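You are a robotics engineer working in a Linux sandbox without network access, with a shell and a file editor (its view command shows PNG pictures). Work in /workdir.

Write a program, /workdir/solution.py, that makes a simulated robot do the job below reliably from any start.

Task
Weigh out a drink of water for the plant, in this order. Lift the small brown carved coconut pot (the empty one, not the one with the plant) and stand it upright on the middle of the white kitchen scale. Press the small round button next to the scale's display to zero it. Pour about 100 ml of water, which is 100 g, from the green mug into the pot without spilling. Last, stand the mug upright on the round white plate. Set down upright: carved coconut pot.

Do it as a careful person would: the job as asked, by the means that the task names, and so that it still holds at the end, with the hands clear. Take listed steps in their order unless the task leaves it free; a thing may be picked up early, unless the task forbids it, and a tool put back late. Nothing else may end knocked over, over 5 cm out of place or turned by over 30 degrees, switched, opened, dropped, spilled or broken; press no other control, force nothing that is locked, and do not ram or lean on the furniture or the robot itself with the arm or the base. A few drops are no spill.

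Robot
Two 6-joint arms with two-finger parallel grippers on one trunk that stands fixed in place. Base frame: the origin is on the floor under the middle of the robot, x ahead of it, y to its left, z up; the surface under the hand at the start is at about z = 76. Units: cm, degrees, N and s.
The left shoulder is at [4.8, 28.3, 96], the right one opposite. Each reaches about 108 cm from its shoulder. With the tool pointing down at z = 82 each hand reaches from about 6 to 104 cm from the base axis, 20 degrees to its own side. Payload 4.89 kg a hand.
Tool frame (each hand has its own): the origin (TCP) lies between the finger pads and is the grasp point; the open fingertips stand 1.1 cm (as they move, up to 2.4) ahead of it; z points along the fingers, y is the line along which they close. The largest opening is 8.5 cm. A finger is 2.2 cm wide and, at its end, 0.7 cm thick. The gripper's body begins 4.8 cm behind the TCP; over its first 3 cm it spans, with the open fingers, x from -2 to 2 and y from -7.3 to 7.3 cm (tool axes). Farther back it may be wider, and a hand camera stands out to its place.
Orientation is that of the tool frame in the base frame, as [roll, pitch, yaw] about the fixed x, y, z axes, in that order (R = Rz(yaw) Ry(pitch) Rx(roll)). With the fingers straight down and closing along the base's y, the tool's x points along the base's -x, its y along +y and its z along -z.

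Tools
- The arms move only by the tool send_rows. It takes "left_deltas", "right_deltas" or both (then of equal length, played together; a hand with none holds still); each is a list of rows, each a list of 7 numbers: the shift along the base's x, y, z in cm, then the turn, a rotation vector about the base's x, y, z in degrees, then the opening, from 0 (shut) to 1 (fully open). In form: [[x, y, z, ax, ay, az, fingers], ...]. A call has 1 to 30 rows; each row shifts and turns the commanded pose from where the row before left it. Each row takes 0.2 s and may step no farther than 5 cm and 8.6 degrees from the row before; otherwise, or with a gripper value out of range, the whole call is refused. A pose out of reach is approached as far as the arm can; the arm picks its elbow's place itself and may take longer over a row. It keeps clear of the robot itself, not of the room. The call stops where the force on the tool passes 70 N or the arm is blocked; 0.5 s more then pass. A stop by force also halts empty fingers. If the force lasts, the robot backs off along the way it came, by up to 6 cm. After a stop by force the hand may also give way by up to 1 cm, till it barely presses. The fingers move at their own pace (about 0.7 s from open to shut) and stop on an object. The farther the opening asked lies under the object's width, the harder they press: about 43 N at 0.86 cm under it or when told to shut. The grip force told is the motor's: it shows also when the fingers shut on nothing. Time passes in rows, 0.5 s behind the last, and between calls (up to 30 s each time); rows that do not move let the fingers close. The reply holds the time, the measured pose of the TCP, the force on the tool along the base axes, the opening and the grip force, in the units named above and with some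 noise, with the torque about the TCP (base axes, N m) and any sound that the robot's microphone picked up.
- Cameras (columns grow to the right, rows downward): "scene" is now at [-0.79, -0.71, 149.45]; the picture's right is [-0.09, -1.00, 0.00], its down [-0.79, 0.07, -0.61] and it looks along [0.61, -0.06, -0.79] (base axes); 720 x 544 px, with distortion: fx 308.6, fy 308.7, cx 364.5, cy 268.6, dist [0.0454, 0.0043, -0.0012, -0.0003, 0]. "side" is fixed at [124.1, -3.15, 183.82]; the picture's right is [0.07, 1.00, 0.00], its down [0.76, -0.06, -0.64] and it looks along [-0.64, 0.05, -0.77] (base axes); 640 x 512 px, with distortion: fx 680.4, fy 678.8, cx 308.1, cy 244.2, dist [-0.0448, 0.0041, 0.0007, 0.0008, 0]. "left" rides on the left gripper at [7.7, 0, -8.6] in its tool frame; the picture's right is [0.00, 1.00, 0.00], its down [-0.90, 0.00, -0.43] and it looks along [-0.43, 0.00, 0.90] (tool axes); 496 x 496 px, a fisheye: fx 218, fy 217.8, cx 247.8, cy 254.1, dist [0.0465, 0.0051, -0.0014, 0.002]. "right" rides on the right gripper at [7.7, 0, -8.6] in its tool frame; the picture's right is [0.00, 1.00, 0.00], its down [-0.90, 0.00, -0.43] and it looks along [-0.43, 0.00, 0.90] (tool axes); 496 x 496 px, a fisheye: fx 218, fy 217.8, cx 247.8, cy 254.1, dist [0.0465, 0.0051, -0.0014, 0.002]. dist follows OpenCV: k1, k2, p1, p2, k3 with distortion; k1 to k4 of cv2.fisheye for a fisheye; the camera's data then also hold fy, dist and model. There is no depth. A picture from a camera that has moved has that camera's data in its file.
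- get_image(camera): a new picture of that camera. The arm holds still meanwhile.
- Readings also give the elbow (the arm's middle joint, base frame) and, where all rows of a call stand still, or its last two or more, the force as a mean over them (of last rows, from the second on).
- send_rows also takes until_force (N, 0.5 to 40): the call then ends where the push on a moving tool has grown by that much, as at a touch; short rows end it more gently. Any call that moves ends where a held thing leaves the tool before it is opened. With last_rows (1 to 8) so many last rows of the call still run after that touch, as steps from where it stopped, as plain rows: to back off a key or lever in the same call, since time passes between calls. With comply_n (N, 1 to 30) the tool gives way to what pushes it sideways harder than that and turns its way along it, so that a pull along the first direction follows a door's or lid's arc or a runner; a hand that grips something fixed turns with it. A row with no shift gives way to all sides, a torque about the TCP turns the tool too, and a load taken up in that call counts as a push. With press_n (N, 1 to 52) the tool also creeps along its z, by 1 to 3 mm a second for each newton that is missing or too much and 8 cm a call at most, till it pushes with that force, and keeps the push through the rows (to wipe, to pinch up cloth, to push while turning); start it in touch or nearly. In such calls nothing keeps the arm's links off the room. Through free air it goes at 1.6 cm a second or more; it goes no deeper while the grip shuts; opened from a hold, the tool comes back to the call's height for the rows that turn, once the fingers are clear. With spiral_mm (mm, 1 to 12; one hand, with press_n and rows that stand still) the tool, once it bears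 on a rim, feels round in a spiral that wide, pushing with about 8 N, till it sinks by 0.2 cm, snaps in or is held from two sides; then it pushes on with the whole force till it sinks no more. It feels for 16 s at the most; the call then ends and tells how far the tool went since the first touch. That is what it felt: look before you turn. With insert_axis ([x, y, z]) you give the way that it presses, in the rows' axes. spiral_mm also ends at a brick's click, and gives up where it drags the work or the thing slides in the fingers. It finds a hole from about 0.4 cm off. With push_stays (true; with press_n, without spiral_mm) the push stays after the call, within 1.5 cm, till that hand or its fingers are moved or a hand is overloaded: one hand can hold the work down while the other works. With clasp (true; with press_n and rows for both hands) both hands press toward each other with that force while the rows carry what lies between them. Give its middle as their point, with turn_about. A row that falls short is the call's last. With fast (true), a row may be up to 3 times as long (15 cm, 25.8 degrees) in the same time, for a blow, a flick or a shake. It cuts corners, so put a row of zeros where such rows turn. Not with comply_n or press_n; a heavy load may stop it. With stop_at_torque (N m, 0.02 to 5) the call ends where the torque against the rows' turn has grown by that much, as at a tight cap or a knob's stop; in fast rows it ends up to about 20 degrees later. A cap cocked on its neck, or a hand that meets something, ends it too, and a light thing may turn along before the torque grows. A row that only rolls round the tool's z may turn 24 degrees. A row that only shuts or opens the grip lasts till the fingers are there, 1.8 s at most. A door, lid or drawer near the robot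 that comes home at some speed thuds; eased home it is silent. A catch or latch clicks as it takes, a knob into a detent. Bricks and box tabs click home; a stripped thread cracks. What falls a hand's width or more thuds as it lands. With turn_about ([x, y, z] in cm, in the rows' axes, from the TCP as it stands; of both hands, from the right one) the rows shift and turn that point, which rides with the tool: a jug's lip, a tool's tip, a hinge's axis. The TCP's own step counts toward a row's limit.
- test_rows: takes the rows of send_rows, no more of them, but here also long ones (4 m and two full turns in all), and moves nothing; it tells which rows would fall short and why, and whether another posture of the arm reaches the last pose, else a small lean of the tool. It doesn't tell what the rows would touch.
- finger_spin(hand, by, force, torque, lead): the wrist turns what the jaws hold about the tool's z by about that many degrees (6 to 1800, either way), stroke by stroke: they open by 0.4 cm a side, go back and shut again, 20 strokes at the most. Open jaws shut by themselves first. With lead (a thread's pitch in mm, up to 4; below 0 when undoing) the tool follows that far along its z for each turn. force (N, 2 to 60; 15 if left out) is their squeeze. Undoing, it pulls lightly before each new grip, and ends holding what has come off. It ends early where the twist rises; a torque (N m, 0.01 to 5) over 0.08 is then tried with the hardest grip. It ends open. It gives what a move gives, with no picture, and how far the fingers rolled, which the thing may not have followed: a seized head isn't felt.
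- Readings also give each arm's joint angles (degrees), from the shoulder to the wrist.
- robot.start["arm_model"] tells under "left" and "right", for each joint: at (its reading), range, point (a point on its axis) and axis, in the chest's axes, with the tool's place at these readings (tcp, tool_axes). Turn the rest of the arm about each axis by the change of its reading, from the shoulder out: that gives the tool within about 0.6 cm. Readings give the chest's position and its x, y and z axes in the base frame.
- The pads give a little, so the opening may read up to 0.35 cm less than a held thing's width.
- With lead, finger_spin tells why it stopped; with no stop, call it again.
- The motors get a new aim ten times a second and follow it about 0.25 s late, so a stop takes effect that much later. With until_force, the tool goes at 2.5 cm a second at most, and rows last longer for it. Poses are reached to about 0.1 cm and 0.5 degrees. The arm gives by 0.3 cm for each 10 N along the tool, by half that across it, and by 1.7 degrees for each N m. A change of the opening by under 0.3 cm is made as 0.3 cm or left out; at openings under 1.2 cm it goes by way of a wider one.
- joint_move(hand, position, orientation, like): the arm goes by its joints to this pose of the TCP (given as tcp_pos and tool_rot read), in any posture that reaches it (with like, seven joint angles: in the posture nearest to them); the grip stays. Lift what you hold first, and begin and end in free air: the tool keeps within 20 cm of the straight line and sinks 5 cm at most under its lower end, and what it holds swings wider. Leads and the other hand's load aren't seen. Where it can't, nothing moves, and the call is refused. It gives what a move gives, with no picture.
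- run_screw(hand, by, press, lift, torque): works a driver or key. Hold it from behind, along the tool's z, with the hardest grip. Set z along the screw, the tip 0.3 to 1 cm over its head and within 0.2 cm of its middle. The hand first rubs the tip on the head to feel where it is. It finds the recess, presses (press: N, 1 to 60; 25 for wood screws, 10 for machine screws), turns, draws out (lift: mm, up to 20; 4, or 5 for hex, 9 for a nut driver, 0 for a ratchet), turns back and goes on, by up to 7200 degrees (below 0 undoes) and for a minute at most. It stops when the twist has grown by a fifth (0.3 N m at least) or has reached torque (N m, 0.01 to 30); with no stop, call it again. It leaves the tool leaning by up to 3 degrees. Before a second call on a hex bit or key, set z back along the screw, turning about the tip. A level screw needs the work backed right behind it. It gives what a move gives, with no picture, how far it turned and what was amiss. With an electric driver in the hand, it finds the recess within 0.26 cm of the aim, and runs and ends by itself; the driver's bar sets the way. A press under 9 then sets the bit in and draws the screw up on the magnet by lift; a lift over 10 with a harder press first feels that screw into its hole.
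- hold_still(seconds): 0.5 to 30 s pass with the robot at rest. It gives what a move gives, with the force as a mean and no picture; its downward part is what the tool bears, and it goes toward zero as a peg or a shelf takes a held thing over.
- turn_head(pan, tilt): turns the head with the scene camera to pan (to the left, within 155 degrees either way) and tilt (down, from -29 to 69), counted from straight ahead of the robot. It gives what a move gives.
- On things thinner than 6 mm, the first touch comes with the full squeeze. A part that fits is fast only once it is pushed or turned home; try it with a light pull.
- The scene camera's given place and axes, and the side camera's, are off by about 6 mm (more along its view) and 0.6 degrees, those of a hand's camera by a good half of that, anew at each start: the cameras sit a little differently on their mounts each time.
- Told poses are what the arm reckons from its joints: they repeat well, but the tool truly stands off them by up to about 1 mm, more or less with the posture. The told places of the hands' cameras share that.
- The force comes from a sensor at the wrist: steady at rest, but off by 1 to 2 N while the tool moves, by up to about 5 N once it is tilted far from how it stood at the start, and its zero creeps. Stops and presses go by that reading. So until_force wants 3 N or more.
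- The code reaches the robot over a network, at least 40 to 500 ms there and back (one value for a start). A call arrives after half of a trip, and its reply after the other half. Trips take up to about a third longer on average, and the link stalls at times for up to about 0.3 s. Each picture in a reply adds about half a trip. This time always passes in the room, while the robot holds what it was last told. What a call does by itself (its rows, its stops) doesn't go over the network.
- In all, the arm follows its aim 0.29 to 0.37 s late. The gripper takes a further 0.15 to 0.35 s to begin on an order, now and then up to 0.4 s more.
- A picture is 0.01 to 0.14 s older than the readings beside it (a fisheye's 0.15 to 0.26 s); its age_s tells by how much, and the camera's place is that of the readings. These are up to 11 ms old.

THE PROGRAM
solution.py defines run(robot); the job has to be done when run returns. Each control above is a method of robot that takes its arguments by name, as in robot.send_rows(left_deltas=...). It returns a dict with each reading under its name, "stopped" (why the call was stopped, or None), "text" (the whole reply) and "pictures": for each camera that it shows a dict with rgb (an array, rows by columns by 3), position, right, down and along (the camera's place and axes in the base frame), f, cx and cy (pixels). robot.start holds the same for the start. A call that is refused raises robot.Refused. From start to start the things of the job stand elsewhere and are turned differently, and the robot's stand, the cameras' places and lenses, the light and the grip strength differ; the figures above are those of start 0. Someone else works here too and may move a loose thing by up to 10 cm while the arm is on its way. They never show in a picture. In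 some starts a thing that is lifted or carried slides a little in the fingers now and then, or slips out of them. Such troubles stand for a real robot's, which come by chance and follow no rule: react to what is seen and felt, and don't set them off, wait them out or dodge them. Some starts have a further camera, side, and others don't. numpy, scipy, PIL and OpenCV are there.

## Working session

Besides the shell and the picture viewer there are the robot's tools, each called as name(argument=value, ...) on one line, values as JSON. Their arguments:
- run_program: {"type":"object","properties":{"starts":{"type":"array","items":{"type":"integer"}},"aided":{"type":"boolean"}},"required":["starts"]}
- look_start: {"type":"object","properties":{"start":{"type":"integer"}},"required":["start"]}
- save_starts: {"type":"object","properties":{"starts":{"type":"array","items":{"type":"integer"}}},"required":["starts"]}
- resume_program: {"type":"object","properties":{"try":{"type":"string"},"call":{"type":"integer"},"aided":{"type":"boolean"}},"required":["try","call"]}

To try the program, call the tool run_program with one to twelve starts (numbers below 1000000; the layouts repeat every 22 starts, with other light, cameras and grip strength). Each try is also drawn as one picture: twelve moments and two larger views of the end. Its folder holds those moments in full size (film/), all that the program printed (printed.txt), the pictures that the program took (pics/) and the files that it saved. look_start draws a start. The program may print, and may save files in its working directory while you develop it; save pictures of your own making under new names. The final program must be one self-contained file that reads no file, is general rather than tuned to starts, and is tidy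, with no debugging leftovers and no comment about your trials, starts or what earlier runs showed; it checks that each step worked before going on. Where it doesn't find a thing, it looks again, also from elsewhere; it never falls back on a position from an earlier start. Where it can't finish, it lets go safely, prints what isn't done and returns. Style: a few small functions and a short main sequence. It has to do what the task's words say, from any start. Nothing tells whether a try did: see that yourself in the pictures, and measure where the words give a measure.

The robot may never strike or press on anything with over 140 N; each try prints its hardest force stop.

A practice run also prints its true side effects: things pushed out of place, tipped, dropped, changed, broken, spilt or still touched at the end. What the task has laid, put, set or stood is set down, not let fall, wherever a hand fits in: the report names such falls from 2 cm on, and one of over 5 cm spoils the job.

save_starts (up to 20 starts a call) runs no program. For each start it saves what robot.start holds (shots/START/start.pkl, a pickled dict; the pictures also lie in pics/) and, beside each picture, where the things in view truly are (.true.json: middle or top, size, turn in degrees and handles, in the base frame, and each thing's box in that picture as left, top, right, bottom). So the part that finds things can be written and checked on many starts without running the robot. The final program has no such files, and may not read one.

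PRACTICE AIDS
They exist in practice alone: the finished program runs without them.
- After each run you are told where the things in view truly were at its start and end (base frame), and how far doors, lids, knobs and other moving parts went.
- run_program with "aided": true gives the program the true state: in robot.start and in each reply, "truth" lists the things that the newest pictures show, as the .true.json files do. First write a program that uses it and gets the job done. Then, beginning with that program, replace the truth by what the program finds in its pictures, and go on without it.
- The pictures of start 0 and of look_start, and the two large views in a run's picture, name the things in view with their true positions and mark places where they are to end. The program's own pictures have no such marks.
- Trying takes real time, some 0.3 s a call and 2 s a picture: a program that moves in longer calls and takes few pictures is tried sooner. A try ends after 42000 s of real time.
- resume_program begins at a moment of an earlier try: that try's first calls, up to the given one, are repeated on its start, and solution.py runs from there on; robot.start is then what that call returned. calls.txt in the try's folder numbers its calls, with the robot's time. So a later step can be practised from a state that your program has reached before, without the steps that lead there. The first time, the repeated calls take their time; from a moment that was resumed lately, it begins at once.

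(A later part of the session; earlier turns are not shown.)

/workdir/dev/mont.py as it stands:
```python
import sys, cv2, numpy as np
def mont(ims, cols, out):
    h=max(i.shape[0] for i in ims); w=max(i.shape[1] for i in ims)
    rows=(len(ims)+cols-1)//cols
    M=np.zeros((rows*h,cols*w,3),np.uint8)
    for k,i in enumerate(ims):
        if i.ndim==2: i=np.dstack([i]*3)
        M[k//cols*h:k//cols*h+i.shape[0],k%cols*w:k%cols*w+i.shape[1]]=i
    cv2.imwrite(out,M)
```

```bash
cd /workdir; cat solution.py | head -400
```

```text
"""Weigh 100 g of water from the green mug into the coconut pot on the kitchen scale.

Lengths are in cm and angles in degrees. A pose is [x, y, z, heading, lean, roll]: the hand's camera side
faces the heading, and the fingers point down, leaning toward the heading and rolled to its left.
"""
from contextlib import suppress

import cv2
import numpy as np
from scipy.optimize import least_squares
from scipy.spatial.transform import Rotation

UP = np.array([0.0, 0.0, 1.0])
TABLE_Z = 76.0
POT_HEIGHT, MOUTH_RADIUS = 11.8, 2.43
MUG_HEIGHT, MUG_BORE = 8.5, 3.45
PLATE_RADIUS, PLATE_HEIGHT, PLATE_FLOOR = 8.55, 2.0, 0.9
SCALE_HEIGHT = 1.8
PAN, DISPLAY, BUTTON = (1.8, 0.0), (-8.6, 0.0), (-8.6, -5.5)  # from the scale's middle, x away from its user
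PARKED = {"left": [46, 40, 116, 180, 0, 0], "right": [46, -46, 116, 180, 0, 0]}
WRIST_STOP = {"left": -35, "right": 35}  # the heading that a hand can't turn through
LOOKOUTS = [("scene", -5, 55), ("scene", 15, 48), ("scene", -25, 62), ("left",), ("right",)]  # camera, pan and tilt
NEAR = 6  # how far from its guessed place a close look finds a thing
CLEARANCE = 1.4  # under a carried thing, over the scale and the plate
WANTED, NEAR_ENOUGH = 100, 8  # grams
DRY_TILT, FIRST_TILT, LAST_TILT = 30, 60, 80  # of the mug: nothing runs yet, a part of the drink runs, it is empty
LIP_HEIGHTS = [30, 48, 60, 80], [8.5, 3.1, 2.1, 1.0]  # over the pot, by tilt: as low as the mug's wall safely clears it
GRAMS_PER_DEGREE = 4.85  # what the mug gives up for more tilt


class Failed(Exception):
    """A step can't be finished."""


class NotThere(Failed):
    """A thing isn't where it was thought to be."""


class PotAstray(Exception):
    """The pot doesn't stand on the middle of the scale, or no longer does."""


class Job:
    """What has been seen and done so far."""
    scale = plate = None  # where they were last seen
    wet = False  # whether the pouring has begun
    tilt = 0  # the farthest that the mug has surely been tipped
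    grams = 0  # what the scale last showed


def toward(degrees):
    """The level unit vector(s) with this heading."""
    a = np.radians(degrees)
    return np.stack([np.cos(a), np.sin(a), 0 * a], -1)


def heading_of(vector):
    return np.degrees(np.arctan2(vector[1], vector[0]))


def apart(a, b):
    """Distance over the table."""
    return np.hypot(a[0] - b[0], a[1] - b[1])


def orientation(heading, lean, roll):
    return Rotation.from_euler("ZYX", [heading, -lean, 180 + roll], degrees=True)


def ramp(x, zero, one):
    return np.clip((x - zero) / (one - zero), 0, 1)


# ---------------------------------------------------------------- seeing

class View:
    """A picture with its camera. Colours are taken relative to the table's, which cancels the light."""

    def __init__(self, picture, mount=np.zeros(6)):
        self.picture = picture
        self.remount(mount)
        red, green, blue = np.log(picture["rgb"].astype(np.float32) + 8).transpose(2, 0, 1)
        light = (red + green + blue) / 3
        x, y = np.meshgrid(np.arange(30.0, 80), np.arange(-40.0, 30))
        table = np.dstack([x, y, 0 * x + TABLE_Z])
        lit = self.sample(light, table) > np.log(50)
        wood = lit & (self.sample(red - blue, table) > np.median(self.sample(red - blue, table)[lit]) - 0.15)
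        self.green, self.blue, self.light = (
            c - np.median(self.sample(c, table)[wood]) for c in (green - red, blue - green, light))

    def remount(self, mount):
        """Correct the told camera by a shift and a turn in its own axes."""
        axes = np.array([self.picture[k] for k in ("right", "down", "along")], float)
        self.place = self.picture["position"] + mount[:3] @ axes
        self.axes = Rotation.from_rotvec(mount[3:], degrees=True).as_matrix() @ axes
        return self

    def project(self, points):
        x, y, z = np.moveaxis((points - self.place) @ self.axes.T, -1, 0)
        lens, k = self.picture, self.picture["dist"]
        if lens["model"] == "fisheye":
            r = np.hypot(x, y) + 1e-9
            t = np.arctan2(r, z)
            s = t * np.polyval([k[3], k[2], k[1], k[0], 1], t * t) / r
            u, v = x * s, y * s
        else:
            x, y = x / np.maximum(z, 1), y / np.maximum(z, 1)
            r2 = x * x + y * y
            s = np.polyval([k[4], k[1], k[0], 1], r2)
            u = x * s + 2 * k[2] * x * y + k[3] * (r2 + 2 * x * x)
            v = y * s + 2 * k[3] * x * y + k[2] * (r2 + 2 * y * y)
        return np.stack([lens["cx"] + lens["f"] * u, lens["cy"] + lens["fy"] * v], -1)

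    def sample(self, image, grid):
        """The image's values at a 2-D grid of points in the room."""
        return cv2.remap(image, self.project(grid).astype(np.float32), None, cv2.INTER_LINEAR)

    def shade(self, name):
        """For each pixel, how well it fits the named colour, from 0 to 1."""
        if name.startswith("not "):
            return 1 - self.shade(name[4:])
        g, b, light = self.green, self.blue, self.light
        neutral = ramp(b, 0.08, 0.18) * ramp(b, 0.55, 0.4) * ramp(abs(g - 0.15), 0.2, 0.1)
        return {"white": neutral * ramp(light, -0.45, -0.25),
                "grey": neutral * ramp(light, -1.6, -1.2) * ramp(light, 0.2, 0.05),
                "blank": ramp(light, -1.3, -0.1) * ramp(g - b, 0.02, -0.12),
                "brown": ramp(g, -0.12, -0.25),
                "dim": ramp(light, -0.2, -0.8),
                "dark": ramp(light, -1.0, -1.6),
                "green": ramp(g, 0.08, 0.2) * ramp(g - b, 0.05, 0.2) * ramp(g - b, 1.0, 0.7) * ramp(b, 0.25, 0.15),
                "leaf": ramp(g, 0.2, 0.35) * ramp(b, -0.3, -0.5)}[name]


def disc(inner, outer, at=(0, 0)):
    return lambda u, v: abs(np.hypot(u - at[0], v - at[1]) - (inner + outer) / 2) <= (outer - inner) / 2


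def box(half_depth, half_width, at=(0, 0)):
    return lambda u, v: (abs(u - at[0]) <= half_depth) & (abs(v - at[1]) <= half_width)


def round_scale(u, v):
    return box(13.5, 11)(u, v) & ~box(11.9, 9.4)(u, v)


LOOKS = {  # the least score that counts, and the parts of each thing: colour, height and shape
    "pot": (0.5, [("dark", 12.6, disc(0, 2)), ("not dark", 12.6, disc(3, 4)), ("not leaf", 12.6, disc(0, 5)),
                  ("brown", 7.6, disc(0, 4.5))]),
    "plant": (0.1, [("leaf", 14, disc(0, 5)), ("brown", 5, disc(0, 6))]),
    "mug": (0.15, [("grey", 8.5, disc(0, 3)), ("not grey", 8.5, disc(4, 5)), ("green", 1, disc(0, 3.5))]),
    "plate": (0.7, [("white", 2, disc(0, 8)), ("not white", 2, disc(9.5, 11))]),
    "scale": (0.12, [("white", 1.8, box(10.5, 8)), ("not white", 1.8, round_scale),
                     ("not blank", 1.8, box(1, 2.6, DISPLAY)), ("white", 1.8, box(0.6, 7, (-6, 0))),
                     ("dim", 1.8, disc(0, 0.8, BUTTON)), ("white", 1.8, disc(1.3, 2, BUTTON))]),
}


def spot(view, name):
    """Search the whole table for a thing by its coloured parts. Gives [x, y, z of its top, yaw] or None."""
    best, parts = LOOKS[name]
    y, x = np.meshgrid(np.arange(-62, 54, 0.5), np.arange(16, 96, 0.5))
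    v, u = np.meshgrid(*[np.arange(-15, 15.1, 0.5)] * 2)
    maps = [view.sample(view.shade(shade), np.dstack([x, y, 0 * x + TABLE_Z + height])) for shade, height, _ in parts]
    found = None
    for yaw in range(-180, 180, 4) if name == "scale" else [0]:
        c, s, _ = toward(yaw)
        masks = [np.float32(shape(c * u + s * v, c * v - s * u)) for _, _, shape in parts]
        score = np.prod([cv2.filter2D(m, -1, mask / mask.sum()) for m, mask in zip(maps, masks)], 0)
        i = np.unravel_index(score.argmax(), score.shape)
        if score[i] > best:
            best, found = score[i], np.array([x[i], y[i], TABLE_Z + parts[0][1], yaw])
    return found


def circle(centre, radius, heading=0.0, tilt=0.0, span=180):
    """Points on a circle tipped toward the heading, up to span each side of it, and their outward directions."""
    outward = Rotation.from_euler("ZY", [heading, tilt], degrees=True).apply(toward(np.arange(-span, span, 4)))
    return centre + radius * outward, outward


def fit(view, image, outline, guess, spread, step):
    """Lay outline(values) on the edge at which the image rises outward by at least step.

    The values begin with x and y; spread is how far each may be from its guess.
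    Gives the values and the share of the outline that lies on such an edge.
    """
    image = cv2.GaussianBlur(image, (0, 0), 0.7)
    points, outward = outline(np.array(guess, float))
    pixel = np.median(np.linalg.norm(points - view.place, axis=1)) / view.picture["f"]
    grid = np.arange(-spread[0], spread[0] + 0.01, 0.15)
    shifts = np.array([[[x, y, 0]] for x in grid for y in grid])
    outside, inside = (view.sample(image, shifts + (points + side * outward)[::2]) for side in (0.2, -0.15))
    shift = shifts[np.clip(outside - inside, -step, 3 * step).mean(1).argmax(), 0, :2]
    values = guess + np.pad(shift, (0, len(guess) - 2))
    for width in (0.5, 0.35, 0.25, 0.2):
        points, outward = outline(values)
        along = np.arange(-width - 1.5 * pixel, width + 1.5 * pixel, pixel / 4)
        profile = view.sample(image, points[:, None] + along[:, None] * outward[:, None])
        rise = profile[:, 12:] - profile[:, :-12]
        clear = rise.max(1) > step
        edge = points + along[6 + rise.argmax(1), None] * outward
        at, tangent = view.project(edge), np.roll(view.project(points), 1, 0) - np.roll(view.project(points), -1, 0)
        normal = tangent[:, ::-1] * (1, -1) / np.linalg.norm(tangent, axis=1)[:, None]

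        def misses(trial):
            return clear * ((view.project(outline(trial)[0]) - at) * normal).sum(1)

        for _ in range(3):
            weight = 1 / np.hypot(1, misses(values) * pixel / (0.2 * width))
            values = least_squares(lambda t: np.r_[weight * misses(t), 2 * (t - guess) / spread], values, max_nfev=3).x
    return values, np.mean(clear & (abs(misses(values)) < 1.2))


def see_mouth(view, guess):
    """The middle of the pot's mouth, or None if it isn't near the guess."""
    mouth, share = fit(view, view.light, lambda c: circle(c, MOUTH_RADIUS), guess[:3], [NEAR, NEAR, 1], 0.25)
    return mouth if share > 0.55 else None


def see_plate(view, guess):
    """The middle of the plate's rim, by the half that a held mug leaves in sight, or None."""
    ahead = heading_of(-view.axes[1])
    rim, share = fit(view, -view.green - view.blue, lambda c: circle(c, PLATE_RADIUS, ahead, span=84),
                     guess[:3], [NEAR, NEAR, 0.03], 0.15)
    return rim if share > 0.6 else None


def see_mug(view, guess):
    """The middle of the standing mug's rim and the heading of its handle, or None if it isn't near the guess."""
    rim, share = fit(view, view.green - view.blue, lambda c: circle(c, MUG_BORE), guess[:3], [NEAR, NEAR, 1], 0.12)
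    spokes = rim - 1.3 * UP + toward(np.arange(360))[:, None] * np.arange(4.6, 6.3, 0.2)[:, None]
    score = view.sample(view.shade("green"), spokes).mean(1)
    score = sum(np.roll(score, k) for k in range(-3, 4)) / 7
    return np.r_[rim, score.argmax()] if share > 0.55 else None


def see_held_mug(view, guess, heading):
    """The middle of the held mug's rim and its tilt toward the heading, or None."""
    for sunk, swung in [(0, 0), (0, 15), (0, -15), (1.7, 0), (1.7, 15), (3, 0)]:
        rim, share = fit(view, view.green - view.blue, lambda c: circle(c[:3], MUG_BORE, heading, c[3]),
                         guess - [0, 0, sunk, swung], [1.5, 1.5, 1.5, 10], 0.12)
        if share > 0.55:
            return rim
    return None


def on_scale(scale, offset):
    """A point on the top of the scale, which is given as [x, y, z of its top, yaw]."""
    return scale[:3] + offset[0] * toward(scale[3]) + offset[1] * toward(scale[3] + 90)


def panel_outline(scale):
    """The edges of the scale's button and display."""
    points, outward = circle(on_scale(scale, BUTTON), 0.87)
    for side, away, length in [(0, 1.17, 2.7), (90, 2.97, 0.9), (180, 1.17, 2.7), (270, 2.97, 0.9)]:
        out, along = toward(scale[3] + side), toward(scale[3] + side + 90)
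        edge = on_scale(scale, DISPLAY) + away * out + np.arange(-length, length, 0.12)[:, None] * along
        points, outward = np.r_[points, edge], np.r_[outward, 0 * edge + out]
    return points, outward


def see_scale(view, guess):
    """The scale, by its display and button, or None if they aren't near the guess."""
    whiteness = ramp(view.light, -1.3, -0.1) * (view.blue - view.green + 0.2)
    scale, share = fit(view, whiteness, panel_outline, guess, [NEAR, NEAR, 0.5, 8], 0.045)
    return scale if share > 0.55 else None


SEE = {"pot": see_mouth, "plate": see_plate, "mug": see_mug, "scale": see_scale}

STROKES = {  # the display's characters as pen strokes: x, y pairs in half millimetres
    "0": "11 26 7 24 4 18 4 9 7 3 11 2 15 3 18 10 18 19 15 24 11 26",
    "1": "5 22 12 26 12 2 5 2 19 2",
    "2": "5 22 7 24 11 26 16 24 18 20 15 14 7 8 4 3 19 2",
    "3": "4 22 9 26 14 25 18 21 15 14 10 14 15 13 19 7 15 2 6 3 4 5",
    "4": "16 2 16 25 13 25 2 8 20 8",
    "5": "17 25 6 26 5 15 12 16 17 14 19 7 17 4 12 2 7 3 4 5",
    "6": "17 23 14 26 7 24 4 16 5 6 10 2 17 4 19 11 15 15 11 15 4 12",
    "7": "4 26 19 25 12 14 8 2",
    "8": "9 14 5 19 5 24 11 26 17 24 18 18 5 11 5 5 11 2 18 5 19 9 14 15",
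    "9": "5 4 9 2 15 3 19 10 17 22 12 26 6 24 4 19 5 13 14 12 19 16",
    "g": "30 16 23 19 17 18 15 10 17 3 27 2 30 8 30 19 30 -2 28 -5 22 -7 17 -5",
}


def drawn_reading(grams):
    """The display's ink for this weight, at half a millimetre to a pixel."""
    text = f"{grams}g"
    size = 1.09 if grams < 100 else 1.0
    ink = np.zeros((200, 472), np.uint8)
    for k, character in enumerate(text):
        x, y = np.array(STROKES[character].split(), float).reshape(-1, 2).T
        line = np.c_[59.5 + size * (x + 22.25 * (k - len(text) / 2) - 6.6), 25 + size * (7.7 - y)]
        cv2.polylines(ink, [np.int32(4 * line + 0.5)], False, 255, round(20 * size))
    return cv2.GaussianBlur(cv2.resize(np.float32(ink), (118, 50), interpolation=cv2.INTER_AREA), (0, 0), 1.5)


def read_display(view, scale):
    """The grams that the scale shows, or None if they can't be made out."""
    right, down = np.meshgrid(np.arange(-3.4, 3.4, 0.05), np.arange(-1.7, 1.7, 0.05))
    grid = on_scale(scale, DISPLAY) - right[..., None] * toward(scale[3] + 90) - down[..., None] * toward(scale[3])
    ink = cv2.morphologyEx(view.sample(np.exp(view.light), grid), cv2.MORPH_BLACKHAT, np.ones((15, 15), np.uint8))
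    ink /= 0.8 * cv2.blur(cv2.dilate(ink, np.ones((55, 21), np.uint8)), (15, 15)) + 0.2 * ink.max() + 1e-6
    scores = [cv2.matchTemplate(ink, drawn_reading(grams), cv2.TM_CCOEFF_NORMED).max() for grams in range(250)]
    return int(np.argmax(scores)) if max(scores) > 0.83 else None


# ---------------------------------------------------------------- moving

def raised(pose, height):
    return pose + np.r_[0, 0, height, 0, 0, 0]


def backed(pose, way):
    """The pose drawn back along the fingers."""
    return pose - np.r_[orientation(*pose[3:]).apply([0, 0, way]), 0, 0, 0]


def between(start, goal, share, obstacle):
    """The pose that lies this share of the way along a line, or along an arc if there is an obstacle to go round."""
    pose = start + share * (goal - start)
    if obstacle is not None:
        first, last = (heading_of(p[:2] - obstacle[:2]) for p in (start, goal))
        radius = (1 - share) * apart(start, obstacle) + share * apart(goal, obstacle)
        pose[:2] = obstacle[:2] + radius * toward(first + share * ((last - first + 180) % 360 - 180))[:2]
    return pose


class Hand:
    def __init__(self, robot, name):
        self.robot, self.name, self.reply = robot, name, robot.start
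        self.mount = np.zeros(6)  # how its camera truly sits
        self.misses = 0  # how often it didn't see a thing where it looked for it
        self.width = 8.5  # of the open fingers
        self.origin = self.obstacle = None  # while shut on a thing: where it was taken, and what it is carried round
        self.hold = None  # of the mug: its rim's middle in the tool frame, and the hand's lean when it is upright

    def reading(self, key):
        return np.array(self.reply[f"{self.name}_{key}"])

    @property
    def pose(self):
        roll, pitch, yaw = self.reading("tool_rot")
        return np.r_[self.reading("tcp_pos"), self.wound(yaw), -pitch, roll % 360 - 180]

    def wound(self, heading):
        """The same heading, counted within the wrist's range."""
        return (heading - WRIST_STOP[self.name]) % 360 + WRIST_STOP[self.name]

    def rows(self, poses):
        """The rows that pass through the poses, as an argument of send_rows."""
        opening = self.width / 8.5 if self.origin is None else 0.0
        rows = [[*(b - a)[:3], *(orientation(*b[3:]) * orientation(*a[3:]).inv()).as_rotvec(degrees=True), opening]
                for a, b in zip([self.pose, *poses], poses)]
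        return {self.name + "_deltas": np.array(rows).tolist()}

    def reaches(self, poses):
        steps = [p for a, b in zip([self.pose, *poses], poses) for p in np.linspace(a, b, 5)[1:]]
        return "fall short" not in self.robot.test_rows(**self.rows(steps))["text"]

    def follow(self, poses, **options):
        self.reply = self.robot.send_rows(**self.rows(poses), **options)

    def move(self, goal):
        """Go to a pose, easing in and out, and slowly with a thing in the hand."""
        start, goal = self.pose, np.array(goal, float)
        step = 4.8 if self.origin is None else 1.6
        count = 1 + int(max(np.linalg.norm((goal - start)[:3]) / step, abs(goal - start)[3:].sum() / 8.4))
        if count > 26:
            self.move(between(start, goal, 0.5, self.obstacle))
            self.move(goal)
        elif abs(goal - start)[:3].max() > 0.15 or abs(goal - start)[3:].max() > 0.8:
            shares = np.cumsum(np.convolve(np.ones(count) / count, np.ones(4) / 4))
            self.follow([between(start, goal, share, self.obstacle) for share in shares])
            if self.reply["stopped"] or np.linalg.norm((goal - self.pose)[:3]) > 1:
                raise Failed(f"the {self.name} hand was stopped on its way")

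    def travel(self, goal, height=TABLE_Z + 24):
        """Go to a pose by way of a height that clears what is on the table."""
        for pose in (self.pose, goal):
            self.move(np.r_[pose[:2], max(pose[2], height), pose[3:]])
        self.move(goal)

    def feel(self, goal, force):
        """Creep to a pose, stopping at a touch. Gives the way that was left."""
        count = min(30, 2 + int(np.linalg.norm((goal - self.pose)[:3]) / 0.25))
        self.follow(np.linspace(self.pose, goal, count)[1:], until_force=force)
        return np.linalg.norm((goal - self.pose)[:3])

    def look(self):
        self.reply = self.robot.hold_still(seconds=0.5)
        return View(self.robot.get_image(camera=self.name)["pictures"][self.name], self.mount)

    def open(self, width):
        self.width, self.origin, self.obstacle = width, None, None
        self.follow([self.pose] * 3)

    def take(self, thinnest, thickest, obstacle):
        """Shut the fingers on a thing that is to be carried round the obstacle."""
        self.origin, self.obstacle = self.pose, obstacle
```

```bash
cd /workdir; cat solution.py | tail -n +401
```

```text
        self.follow([self.pose] * 3)
        if not thinnest < self.reading("gripper_width") < thickest:
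            self.open(self.width)
            raise Failed(f"the {self.name} hand missed its grip")

    def put_down(self, gap):
        """Lower the held thing until it bears on what lies about gap under it, let go and back off."""
        goal = raised(self.pose, -gap - 1.2)
        if self.feel(goal, 3.5) > 1.8:
            self.feel(goal, 6)
        self.open(self.width)
        self.move(backed(self.pose, 6))

    def holds(self):
        """Whether what was taken is still between the fingers, once they have had time to shut on nothing."""
        if self.origin is None:
            return False
        self.follow([self.pose] * 3)
        return self.reading("gripper_width") > 0.3

    def withdraw(self):
        """Stand a thing that is still held back where it was taken, and park."""
        if self.holds() and apart(self.pose, self.origin) > 1:
            with suppress(Failed):
                self.travel(raised(self.origin, 6), self.origin[2] + 6)
        if self.holds():
            self.put_down(self.pose[2] - self.origin[2])
        self.open(self.width)
        with suppress(Failed):
            self.move(backed(self.pose, 5))
        self.travel(PARKED[self.name])


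def persist(step, hand, job):
    """Do a step with one hand, beginning afresh if it fails. The hand ends empty and parked."""
    for _ in range(9):
        try:
            return step(hand, job)
        except (Failed, hand.robot.Refused) as failure:
            reason = str(failure)
        finally:
            hand.withdraw()
    raise Failed(reason)


def find(hand, name):
    """Look for a thing from one lookout after the other. After each miss of the hand's, another comes first."""
    first = hand.misses % len(LOOKOUTS)
    for camera, *head in LOOKOUTS[first:] + LOOKOUTS[:first]:
        if head:
            hand.robot.turn_head(pan=head[0], tilt=head[1])
        found = spot(View(hand.robot.get_image(camera=camera)["pictures"][camera]), name)
        if found is not None:
            return found
    raise Failed(f"the {name} can't be found standing on the table")


def settle_over(hand, name, thing, viewpoint):
    """Move to the thing's viewpoint and look, until it is seen where it was thought to be."""
    for _ in range(4):
        hand.move(viewpoint(thing))
        thing, before = SEE[name](hand.look(), thing), thing
        if thing is None:
            break
        if apart(thing, before) < 0.8:
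            hand.move(viewpoint(thing))
            return thing
    hand.misses += 1
    raise NotThere(f"the {name} can't be made out from near by")


def carry_to(hand, name, thing, viewpoint):
    """Settle over a thing with a load in the hand. If the thing has been moved, go back and find it anew."""
    start = hand.pose
    for _ in range(2):
        with suppress(NotThere):
            return settle_over(hand, name, thing, viewpoint)
        hand.move(start)
        thing = find(hand, name)
    return settle_over(hand, name, thing, viewpoint)


def weigh(hand, scale):
    """What the scale shows, once two looks from different places agree."""
    start, readings = hand.pose, []
    for x, z in [(0, 0), (-2, 0), (-4, 2), (0, 3), (-6, 0), (-3, 5)]:
        hand.move(start + np.r_[x * toward(scale[3]) + z * UP, 0, 0, 0])
        readings.append(read_display(hand.look(), scale))
        if readings[-1] is not None and readings[-1] in readings[:-1]:
            hand.move(start)
            return readings[-1]
    raise Failed("the scale's display can't be read")


def calibrate(hand, job):
    """Find how the hand's camera sits on its mount, by seeing the scale's panel from five sides."""
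    def marks(scale):
        return np.array([on_scale(scale, BUTTON), on_scale(scale, (DISPLAY[0], 2))])

    def misses(values):
        pixels = [view.remount(values[:6]).project(marks(values[6:])) - at for view, at in sightings]
        return np.r_[np.ravel(pixels), 0.5 * values[:6]]

    scale, sightings = find(hand, "scale"), []
    for x, y, z, *angles in [(3, 0, 22, 180, 0, 0), (3, 2, 11, 230, 30, 0), (7, -3, 11, 230, -15, 0),
                             (1, -6, 11, 135, -15, 0), (2, -3, 11, 150, 8, 0)]:
        (hand.move if sightings else hand.travel)(np.r_[on_scale(scale, DISPLAY) + [x, y, z], angles])
        view = hand.look()
        scale = see_scale(view, scale)
        if scale is None:
            hand.misses += 1
            raise NotThere("the scale can't be made out from near by")
        sightings.append((view, view.project(marks(scale))))
    best = least_squares(misses, np.r_[hand.mount, scale])
    if abs(best.fun[:-6]).max() > 2:
        raise Failed("the views of the scale don't agree")
    hand.mount, job.scale = best.x[:6], best.x[6:]


# ---------------------------------------------------------------- the pot and the scale

def pot_pose(mouth, heading, roll):
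    """The pose in which the fingers pinch the pot's sloping wall."""
    return backed(np.r_[mouth[:3] + 2.6 * toward(heading + 90), heading, 0, roll], 0.5)


def pick_pot(hand):
    """Take the pot by its wall, with the hand's narrow side to the plant, and lift it."""
    mouth, plant, mug = (find(hand, name) for name in ("pot", "plant", "mug"))

    def grip(mouth):
        return pot_pose(mouth, np.clip(heading_of(mouth[:2] - plant[:2]), -135, -60) % 360, 36)

    if apart(mouth, plant) < 9:
        raise Failed("the pot can't be told from the plant's")
    hand.open(1.9)
    hand.travel(raised(backed(grip(mouth), 4.5), 6))
    for height in (6, 0):
        mouth = settle_over(hand, "pot", mouth, lambda m: raised(backed(grip(m), 4.5), height))
    if hand.feel(grip(mouth), 4) > 0.8:
        raise Failed("the fingers didn't get over the pot's wall")
    hand.take(0.3, 1.3, mug)
    hand.move(pot_pose(np.r_[mouth[:2], TABLE_Z + SCALE_HEIGHT + CLEARANCE + POT_HEIGHT], hand.pose[3], 40))


def mouth_on(scale):
    """Where the mouth of the pot is when it stands on the middle of the scale."""
    return on_scale(scale, PAN) + POT_HEIGHT * UP


def see_pot_on(hand, scale, slack=2.0):
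    """See that the pot stands on the middle of the scale. Gives its mouth."""
    mouth = see_mouth(hand.look(), mouth_on(scale))
    if mouth is None or apart(mouth, mouth_on(scale)) > slack:
        raise PotAstray
    return mouth


def stand_pot_on_scale(hand, job):
    def over(scale):
        return pot_pose(mouth_on(scale) + CLEARANCE * UP, 290, 40)

    pick_pot(hand)
    job.scale = carry_to(hand, "scale", job.scale, over)
    hand.put_down(CLEARANCE)
    see_pot_on(hand, job.scale, slack=1.2)


def check_pot(hand, job):
    """Look from above whether the pot still stands where it was put."""
    hand.travel(np.r_[mouth_on(job.scale) + 5 * toward(job.scale[3]) + 11 * UP, hand.wound(job.scale[3] + 180), 0, 0])
    see_pot_on(hand, job.scale)


def zero_scale(hand, job):
    """Press the button with the shut fingers, and see the display go to nought."""
    def over(scale):
        return np.r_[on_scale(scale, BUTTON) + 5 * UP, hand.wound(scale[3] + 180), 0, 0]

    hand.open(0)
    check_pot(hand, job)
    hand.move(raised(over(job.scale), 12))
    if hand.feel(over(job.scale), 4) > 0.5:
        raise Failed("the way down to the button isn't free")
    job.scale = settle_over(hand, "scale", job.scale, over)
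    hand.feel(raised(over(job.scale), -3.2), 5)
    hand.move(over(job.scale))
    if weigh(hand, job.scale) > 1:
        raise Failed("the scale didn't go to zero")


# ---------------------------------------------------------------- the mug

def mug_grip(hand, mug):
    """The pose that takes the mug across its body from above, with the handle behind the fingers."""
    headings = [hand.wound(mug[3] + 180 + turn) for turn in range(-38, 39, 4)]
    for heading in sorted(headings, key=lambda h: (h < 70, abs(h - 180))):
        grip = np.r_[mug[:3] - 2.7 * UP, heading, 25, 0]
        if hand.reaches([backed(grip, 13), grip]):
            return grip
    raise Failed("the mug is out of reach")


def mug_pose(hand, rim, heading, tilt=0.0):
    """The pose that puts the middle of the held mug's rim at this place, tipped toward the heading."""
    offset, lean = hand.hold
    return np.r_[rim - orientation(heading, lean - tilt, 0).apply(offset), hand.wound(heading), lean - tilt, 0]


def carried_at(place):
    """Where the mug's rim is when it is carried low over this place."""
    return np.r_[place[:2], TABLE_Z + PLATE_HEIGHT + CLEARANCE + MUG_HEIGHT]


def see_hold(hand):
    """See how the mug lies in the fingers now, as it may have slid. Gives the angle by which it has swung back."""
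    view, pose, (offset, lean) = hand.look(), hand.pose, hand.hold
    turn = orientation(*pose[3:])
    rim = see_held_mug(view, np.r_[pose[:3] + turn.apply(offset), lean - pose[4]], pose[3])
    if rim is None or hand.reading("gripper_width") < 6:
        raise Failed("the mug isn't seen between the fingers")
    hand.hold = turn.inv().apply(rim[:3] - pose[:3]), pose[4] + rim[3]
    hand.origin[4] = hand.hold[1]
    return lean - hand.hold[1]


def check_hold(hand):
    """See that the mug lies well enough in the fingers to pour from it."""
    see_hold(hand)
    if np.linalg.norm(hand.hold[0]) < 1.2 or not 9 < hand.hold[1] < 37:
        raise Failed("the mug isn't held well")


def pick_mug(hand, obstacle):
    """Take the mug and lift it."""
    def above(mug):
        return np.r_[mug[:3] + [6, 0, 12], 180, 0, 0]

    mug = find(hand, "mug")
    hand.open(8.5)
    hand.travel(above(mug))
    mug = settle_over(hand, "mug", mug, above)
    for way in (13, 6):
        mug = settle_over(hand, "mug", mug, lambda m: backed(mug_grip(hand, m), way))
    if hand.feel(mug_grip(hand, mug), 4) > 0.5:
        raise Failed("the fingers didn't get round the mug")
    hand.take(7, 7.8, obstacle)
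    hand.hold = orientation(*hand.pose[3:]).inv().apply(mug[:3] - hand.pose[:3]), hand.pose[4]
    check_hold(hand)
    hand.move(mug_pose(hand, carried_at(mug), hand.pose[3]))
    check_hold(hand)


def tip_mug(hand, job, tilt):
    """Tip the mug over the pot and back in one go: a slow or halting stream would run down its side."""
    def pose(tilt):
        sin, cos = np.sin(np.radians(tilt)), np.cos(np.radians(tilt))
        lip = mouth + np.interp(tilt, *LIP_HEIGHTS) * UP
        return mug_pose(hand, lip + 3.6 * (sin * UP - cos * toward(heading)), heading, tilt)

    check_hold(hand)
    start, heading, mouth = hand.pose, job.scale[3] + 90, see_pot_on(hand, job.scale)
    try:
        hand.move(pose(DRY_TILT))
        if abs(see_hold(hand)) > 3:  # the stream would miss its aim
            return
        see_pot_on(hand, job.scale)
        job.wet = True
        tilts = [*np.arange(tilt, DRY_TILT, -4)[::-1], *[tilt] * 4, *np.arange(tilt - 8, DRY_TILT, -8), DRY_TILT]
        hand.follow([pose(t) for t in tilts])
        if hand.reply["stopped"]:
            raise Failed("the pouring was stopped")
    finally:
        hand.move(start)
    swung = see_hold(hand)
    job.tilt = tilt - swung if swung > 2 else tilt


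def pour(hand, job):
    """Pour a part of the drink, then tip the mug as much farther as the scale says is missing."""
    def beside(away, height):
        heading = job.scale[3] + 90
        return mug_pose(hand, carried_at(mouth_on(job.scale) - away * toward(heading)) + height * UP, heading)

    for place in [(19, 0), (19, 11), (11, 11)]:  # near the pot, the mug's foot is higher than the pot
        hand.move(beside(*place))
    try:
        for _ in range(8):
            job.grams = weigh(hand, job.scale)
            if job.grams >= WANTED - NEAR_ENOUGH or job.tilt == LAST_TILT:
                break
            enough = job.tilt + (WANTED - job.grams) / GRAMS_PER_DEGREE
            tip_mug(hand, job, np.clip(enough, FIRST_TILT, LAST_TILT))
    finally:
        hand.move(beside(19, 11))


def stand_mug_on_plate(hand, job):
    def over(plate):
        return mug_pose(hand, carried_at(plate), 120)

    see_hold(hand)
    job.plate = carry_to(hand, "plate", job.plate, over)
    see_hold(hand)
    hand.move(over(job.plate))
    hand.put_down(PLATE_HEIGHT + CLEARANCE - PLATE_FLOOR)
    mug = see_mug(hand.look(), np.r_[job.plate[:2], TABLE_Z + PLATE_FLOOR + MUG_HEIGHT])
    if mug is None or apart(mug, job.plate) > 2:
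        raise Failed("the mug doesn't stand on the middle of the plate")


def pour_and_stand_mug_on_plate(hand, job):
    check_pot(hand, job)
    pick_mug(hand, mouth_on(job.scale))
    pour(hand, job)
    stand_mug_on_plate(hand, job)


# ---------------------------------------------------------------- the job

def work_through(to_do, job):
    """Do the steps in order, striking them off. A pot that was moved is stood back and, if still dry, zeroed anew."""
    steps = list(to_do)
    for _ in range(20):
        try:
            persist(*to_do[0], job)
            del to_do[0]
        except PotAstray:
            to_do[:] = [step for step in steps if step in to_do or step == steps[0] or not job.wet]
        if not to_do:
            return
    raise Failed("the pot doesn't stay on the middle of the scale")


def run(robot):
    left, right, job = Hand(robot, "left"), Hand(robot, "right"), Job()
    to_do = [(stand_pot_on_scale, left), (zero_scale, right), (pour_and_stand_mug_on_plate, right), (check_pot, right)]
    try:
        left.travel(PARKED["left"])
        persist(calibrate, right, job)
        persist(calibrate, left, job)
        job.plate = find(right, "plate")
        work_through(to_do, job)
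        print("Done:" if abs(job.grams - WANTED) <= 10 else "Not done:", f"the pot holds {job.grams} g of water.")
    except (Failed, robot.Refused) as failure:
        print(f"Not done: {', '.join(step.__name__.replace('_', ' ') for step, _ in to_do)}. Reason: {failure}.")
```

```bash
cd /workdir; ls runs | tail -15; ls runs/034_start163; cat dev/lg.py; cat dev/pic.py; cat /tmp/mm.py; sed -n 55,80p runs/034_start163/calls.txt | cut -c1-220
```

```text
033_start155
033_start156
033_start157
034_start137
034_start146
034_start158
034_start159
034_start160
034_start161
034_start162
034_start163
034_start164
034_start165
034_start166
034_start167
calls.txt
film
film.png
pics
printed.txt
solution.py
import sys,glob,pickle; sys.path.insert(0,'/workdir/dev')
import cv2, numpy as np
from mont import mont
np.set_printoptions(suppress=True,linewidth=200,precision=3)
def getlog(r):
    L=pickle.load(open(glob.glob(f'/workdir/runs/{r}*/log.pkl')[0],'rb'))
    pics={}
    for e in L:
        if e['kind']=='pic':
            p=dict(e['pic']); p['rgb']=cv2.imdecode(p['rgb'],1); p['camera']=e['camera']; pics[e['n']]=p
    return L,pics
import json,glob,os,cv2,numpy as np
def pic(run,n,cam='right'):
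    b=f'/workdir/runs/{run}/pics/{n:03d}_{cam}'
    p=json.load(open(b+'.json')); p['rgb']=cv2.imread(b+'.png')[...,::-1].copy()
    for k in ('position','right','down','along'): p[k]=np.array(p[k])
    return p
def nums(run,cam='right'):
    return sorted(int(os.path.basename(f).split('_')[0]) for f in glob.glob(f'/workdir/runs/{run}/pics/*_{cam}.png'))
import sys,glob,cv2,numpy as np,os
sys.path.insert(0,'/workdir/dev')
from mont import mont
r,lo,hi,out=sys.argv[1],int(sys.argv[2]),int(sys.argv[3]),sys.argv[4]
cam=sys.argv[5] if len(sys.argv)>5 else 'right'
ims=[]
for f in sorted(glob.glob(f'/workdir/runs/{r}/pics/*_{cam}.png')):
    n=int(os.path.basename(f).split('_')[0])
    if lo<=n<=hi:
        im=cv2.imread(f)[100:440,78:418]; im=cv2.resize(im,(200,200),interpolation=cv2.INTER_AREA)
        cv2.putText(im,str(n),(4,20),0,0.7,(0,0,255),2); ims.append(im)
print(len(ims)); mont(ims,10,out)
55 85.8 s send_rows
56 87.0 s hold_still
57 87.2 s get_image
58 88.9 s send_rows
59 90.0 s hold_still
60 90.2 s get_image
61 92.1 s send_rows
62 93.3 s hold_still
63 93.4 s get_image
64 98.2 s send_rows
65 100.1 s send_rows
66 101.9 s send_rows
67 104.6 s send_rows
68 106.0 s send_rows
69 107.4 s send_rows
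70 109.1 s send_rows
71 110.9 s send_rows
72 112.7 s send_rows
73 117.7 s send_rows
74 118.9 s turn_head
75 119.0 s get_image
76 120.6 s turn_head
77 120.7 s get_image
78 122.6 s turn_head
79 122.8 s get_image
80 123.0 s get_image
```

```bash
cd /workdir; for s in 158 159 160 161 162 163 164 165 166 167 146 137; do echo "== $s: $(wc -l < runs/034_start$s/calls.txt) $(cat runs/034_start$s/printed.txt | tail -1)"; done; ls dev
```

```text
== 158: 201 Done: the pot holds 99 g of water.
== 159: 205 Done: the pot holds 100 g of water.
== 160: 206 Done: the pot holds 97 g of water.
== 161: 207 Done: the pot holds 104 g of water.
== 162: 296 Done: the pot holds 92 g of water.
== 163: 161 Not done: stand pot on scale, zero scale, pour and stand mug on plate, check pot. Reason: the pot can't be found standing on the table.
== 164: 262 Done: the pot holds 92 g of water.
== 165: 252 Done: the pot holds 99 g of water.
== 166: 206 Done: the pot holds 101 g of water.
== 167: 205 Done: the pot holds 101 g of water.
== 146: 208 Done: the pot holds 99 g of water.
== 137: 204 Done: the pot holds 101 g of water.
D.pkl
S.pkl
S2.pkl
base.py
bright.py
cam.py
col.py
core.py
core_old.py
core_v2.py
core_v3.py
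core_v4.py
core_v5.py
debug.py
disp.pkl
drops.py
drv1.py
drv2.py
drv3.py
drv4.py
drv5.py
drv6.py
dry.py
exp_pot.py
expo.py
expo2.py
expo3.py
geo.py
grips.py
held2.py
kin.py
kin2.py
kin3.py
kin4.py
lastcalls.py
lg.py
lookouts.py
m1.png
m2.png
m3.png
mkpour.py
mkset.py
mont.py
ocr_fit.py
ocr_fit2.py
overexp.py
pic.py
plt2.py
pm.py
pv.py
replay.py
sc_all.py
summ.py
t_disp.py
t_disp2.py
t_fill.py
t_find.py
t_marg.py
t_marg2.py
t_mug.py
t_mug2.py
t_new.py
t_new2.py
t_new3.py
t_spot.py
tspot.py
vis.py
wide.py
wide2.py
wide3.py
```

```bash
cd /workdir; python3 /tmp/mm.py 034_start162 110 400 /tmp/x162.png; python3 /tmp/mm.py 034_start164 110 400 /tmp/x164.png; python3 /tmp/mm.py 034_start165 110 400 /tmp/x165.png; for s in 162 164 165 158; do echo == $s; ls runs/034_start$s/pics | grep png | sed 's/.png//' | tr '\n' ' '; echo; done
```

```text
54
41
32
== 162
000_left 000_right 000_scene 000_side 003_scene 008_right 012_right 016_right 020_right 023_right 031_scene 035_left 039_left 043_left 047_left 050_left 059_scene 061_scene 063_scene 065_scene 071_left 075_left 078_left 088_left 095_left 105_right 111_right 117_right 120_right 130_right 132_scene 137_right 141_right 145_right 151_right 159_right 162_right 169_right 172_right 176_right 178_right 181_right 183_right 188_right 190_right 193_right 196_right 199_right 202_right 205_right 208_right 212_right 229_right 231_scene 236_right 239_right 244_right 249_right 256_right 260_right 266_right 270_right 273_right 275_right 278_right 280_right 285_right 287_right 290_right 293_right 295_right 298_right 300_right 305_right 307_right 310_right 314_right 317_right 321_right 323_right 328_right 336_right 
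== 164
000_left 000_right 000_scene 000_side 003_scene 008_right 012_right 015_right 019_right 022_right 030_scene 035_left 039_left 042_left 046_left 049_left 057_scene 059_scene 061_scene 063_scene 069_left 073_left 076_left 084_left 090_left 101_right 107_right 112_right 115_right 125_right 127_scene 132_right 136_right 140_right 147_right 155_right 158_right 164_right 167_right 171_right 173_right 176_right 178_right 183_right 185_right 188_right 191_right 209_right 211_scene 216_right 219_right 223_right 230_right 237_right 241_right 246_right 249_right 253_right 255_right 258_right 260_right 264_right 266_right 270_right 274_right 277_right 280_right 282_right 288_right 296_right 
== 165
000_left 000_right 000_scene 000_side 003_scene 008_right 011_right 015_right 019_right 022_right 030_scene 035_left 039_left 042_left 046_left 049_left 057_scene 059_scene 061_scene 063_scene 069_left 073_left 076_left 084_left 090_left 101_right 113_right 119_scene 121_scene 123_scene 129_left 132_left 135_left 143_left 149_left 158_right 163_right 167_right 170_right 180_right 182_scene 187_right 193_right 198_right 206_right 209_right 216_right 219_right 222_right 224_right 227_right 230_right 234_right 236_right 239_right 242_right 244_right 248_right 250_right 254_right 256_right 259_right 264_right 267_right 270_right 277_right 284_right 
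== 158
000_left 000_right 000_scene 000_side 003_scene 006_right 010_right 014_right 018_right 021_right 029_scene 033_left 036_left 040_left 044_left 047_left 055_scene 057_scene 059_scene 061_scene 067_left 072_left 080_left 086_left 096_right 103_right 108_right 111_right 121_right 123_scene 128_right 134_right 140_right 148_right 152_right 159_right 162_right 166_right 168_right 171_right 173_right 178_right 180_right 183_right 186_right 189_right 192_right 194_right 199_right 201_right 204_right 208_right 212_right 215_right 217_right 222_right 230_right 
```

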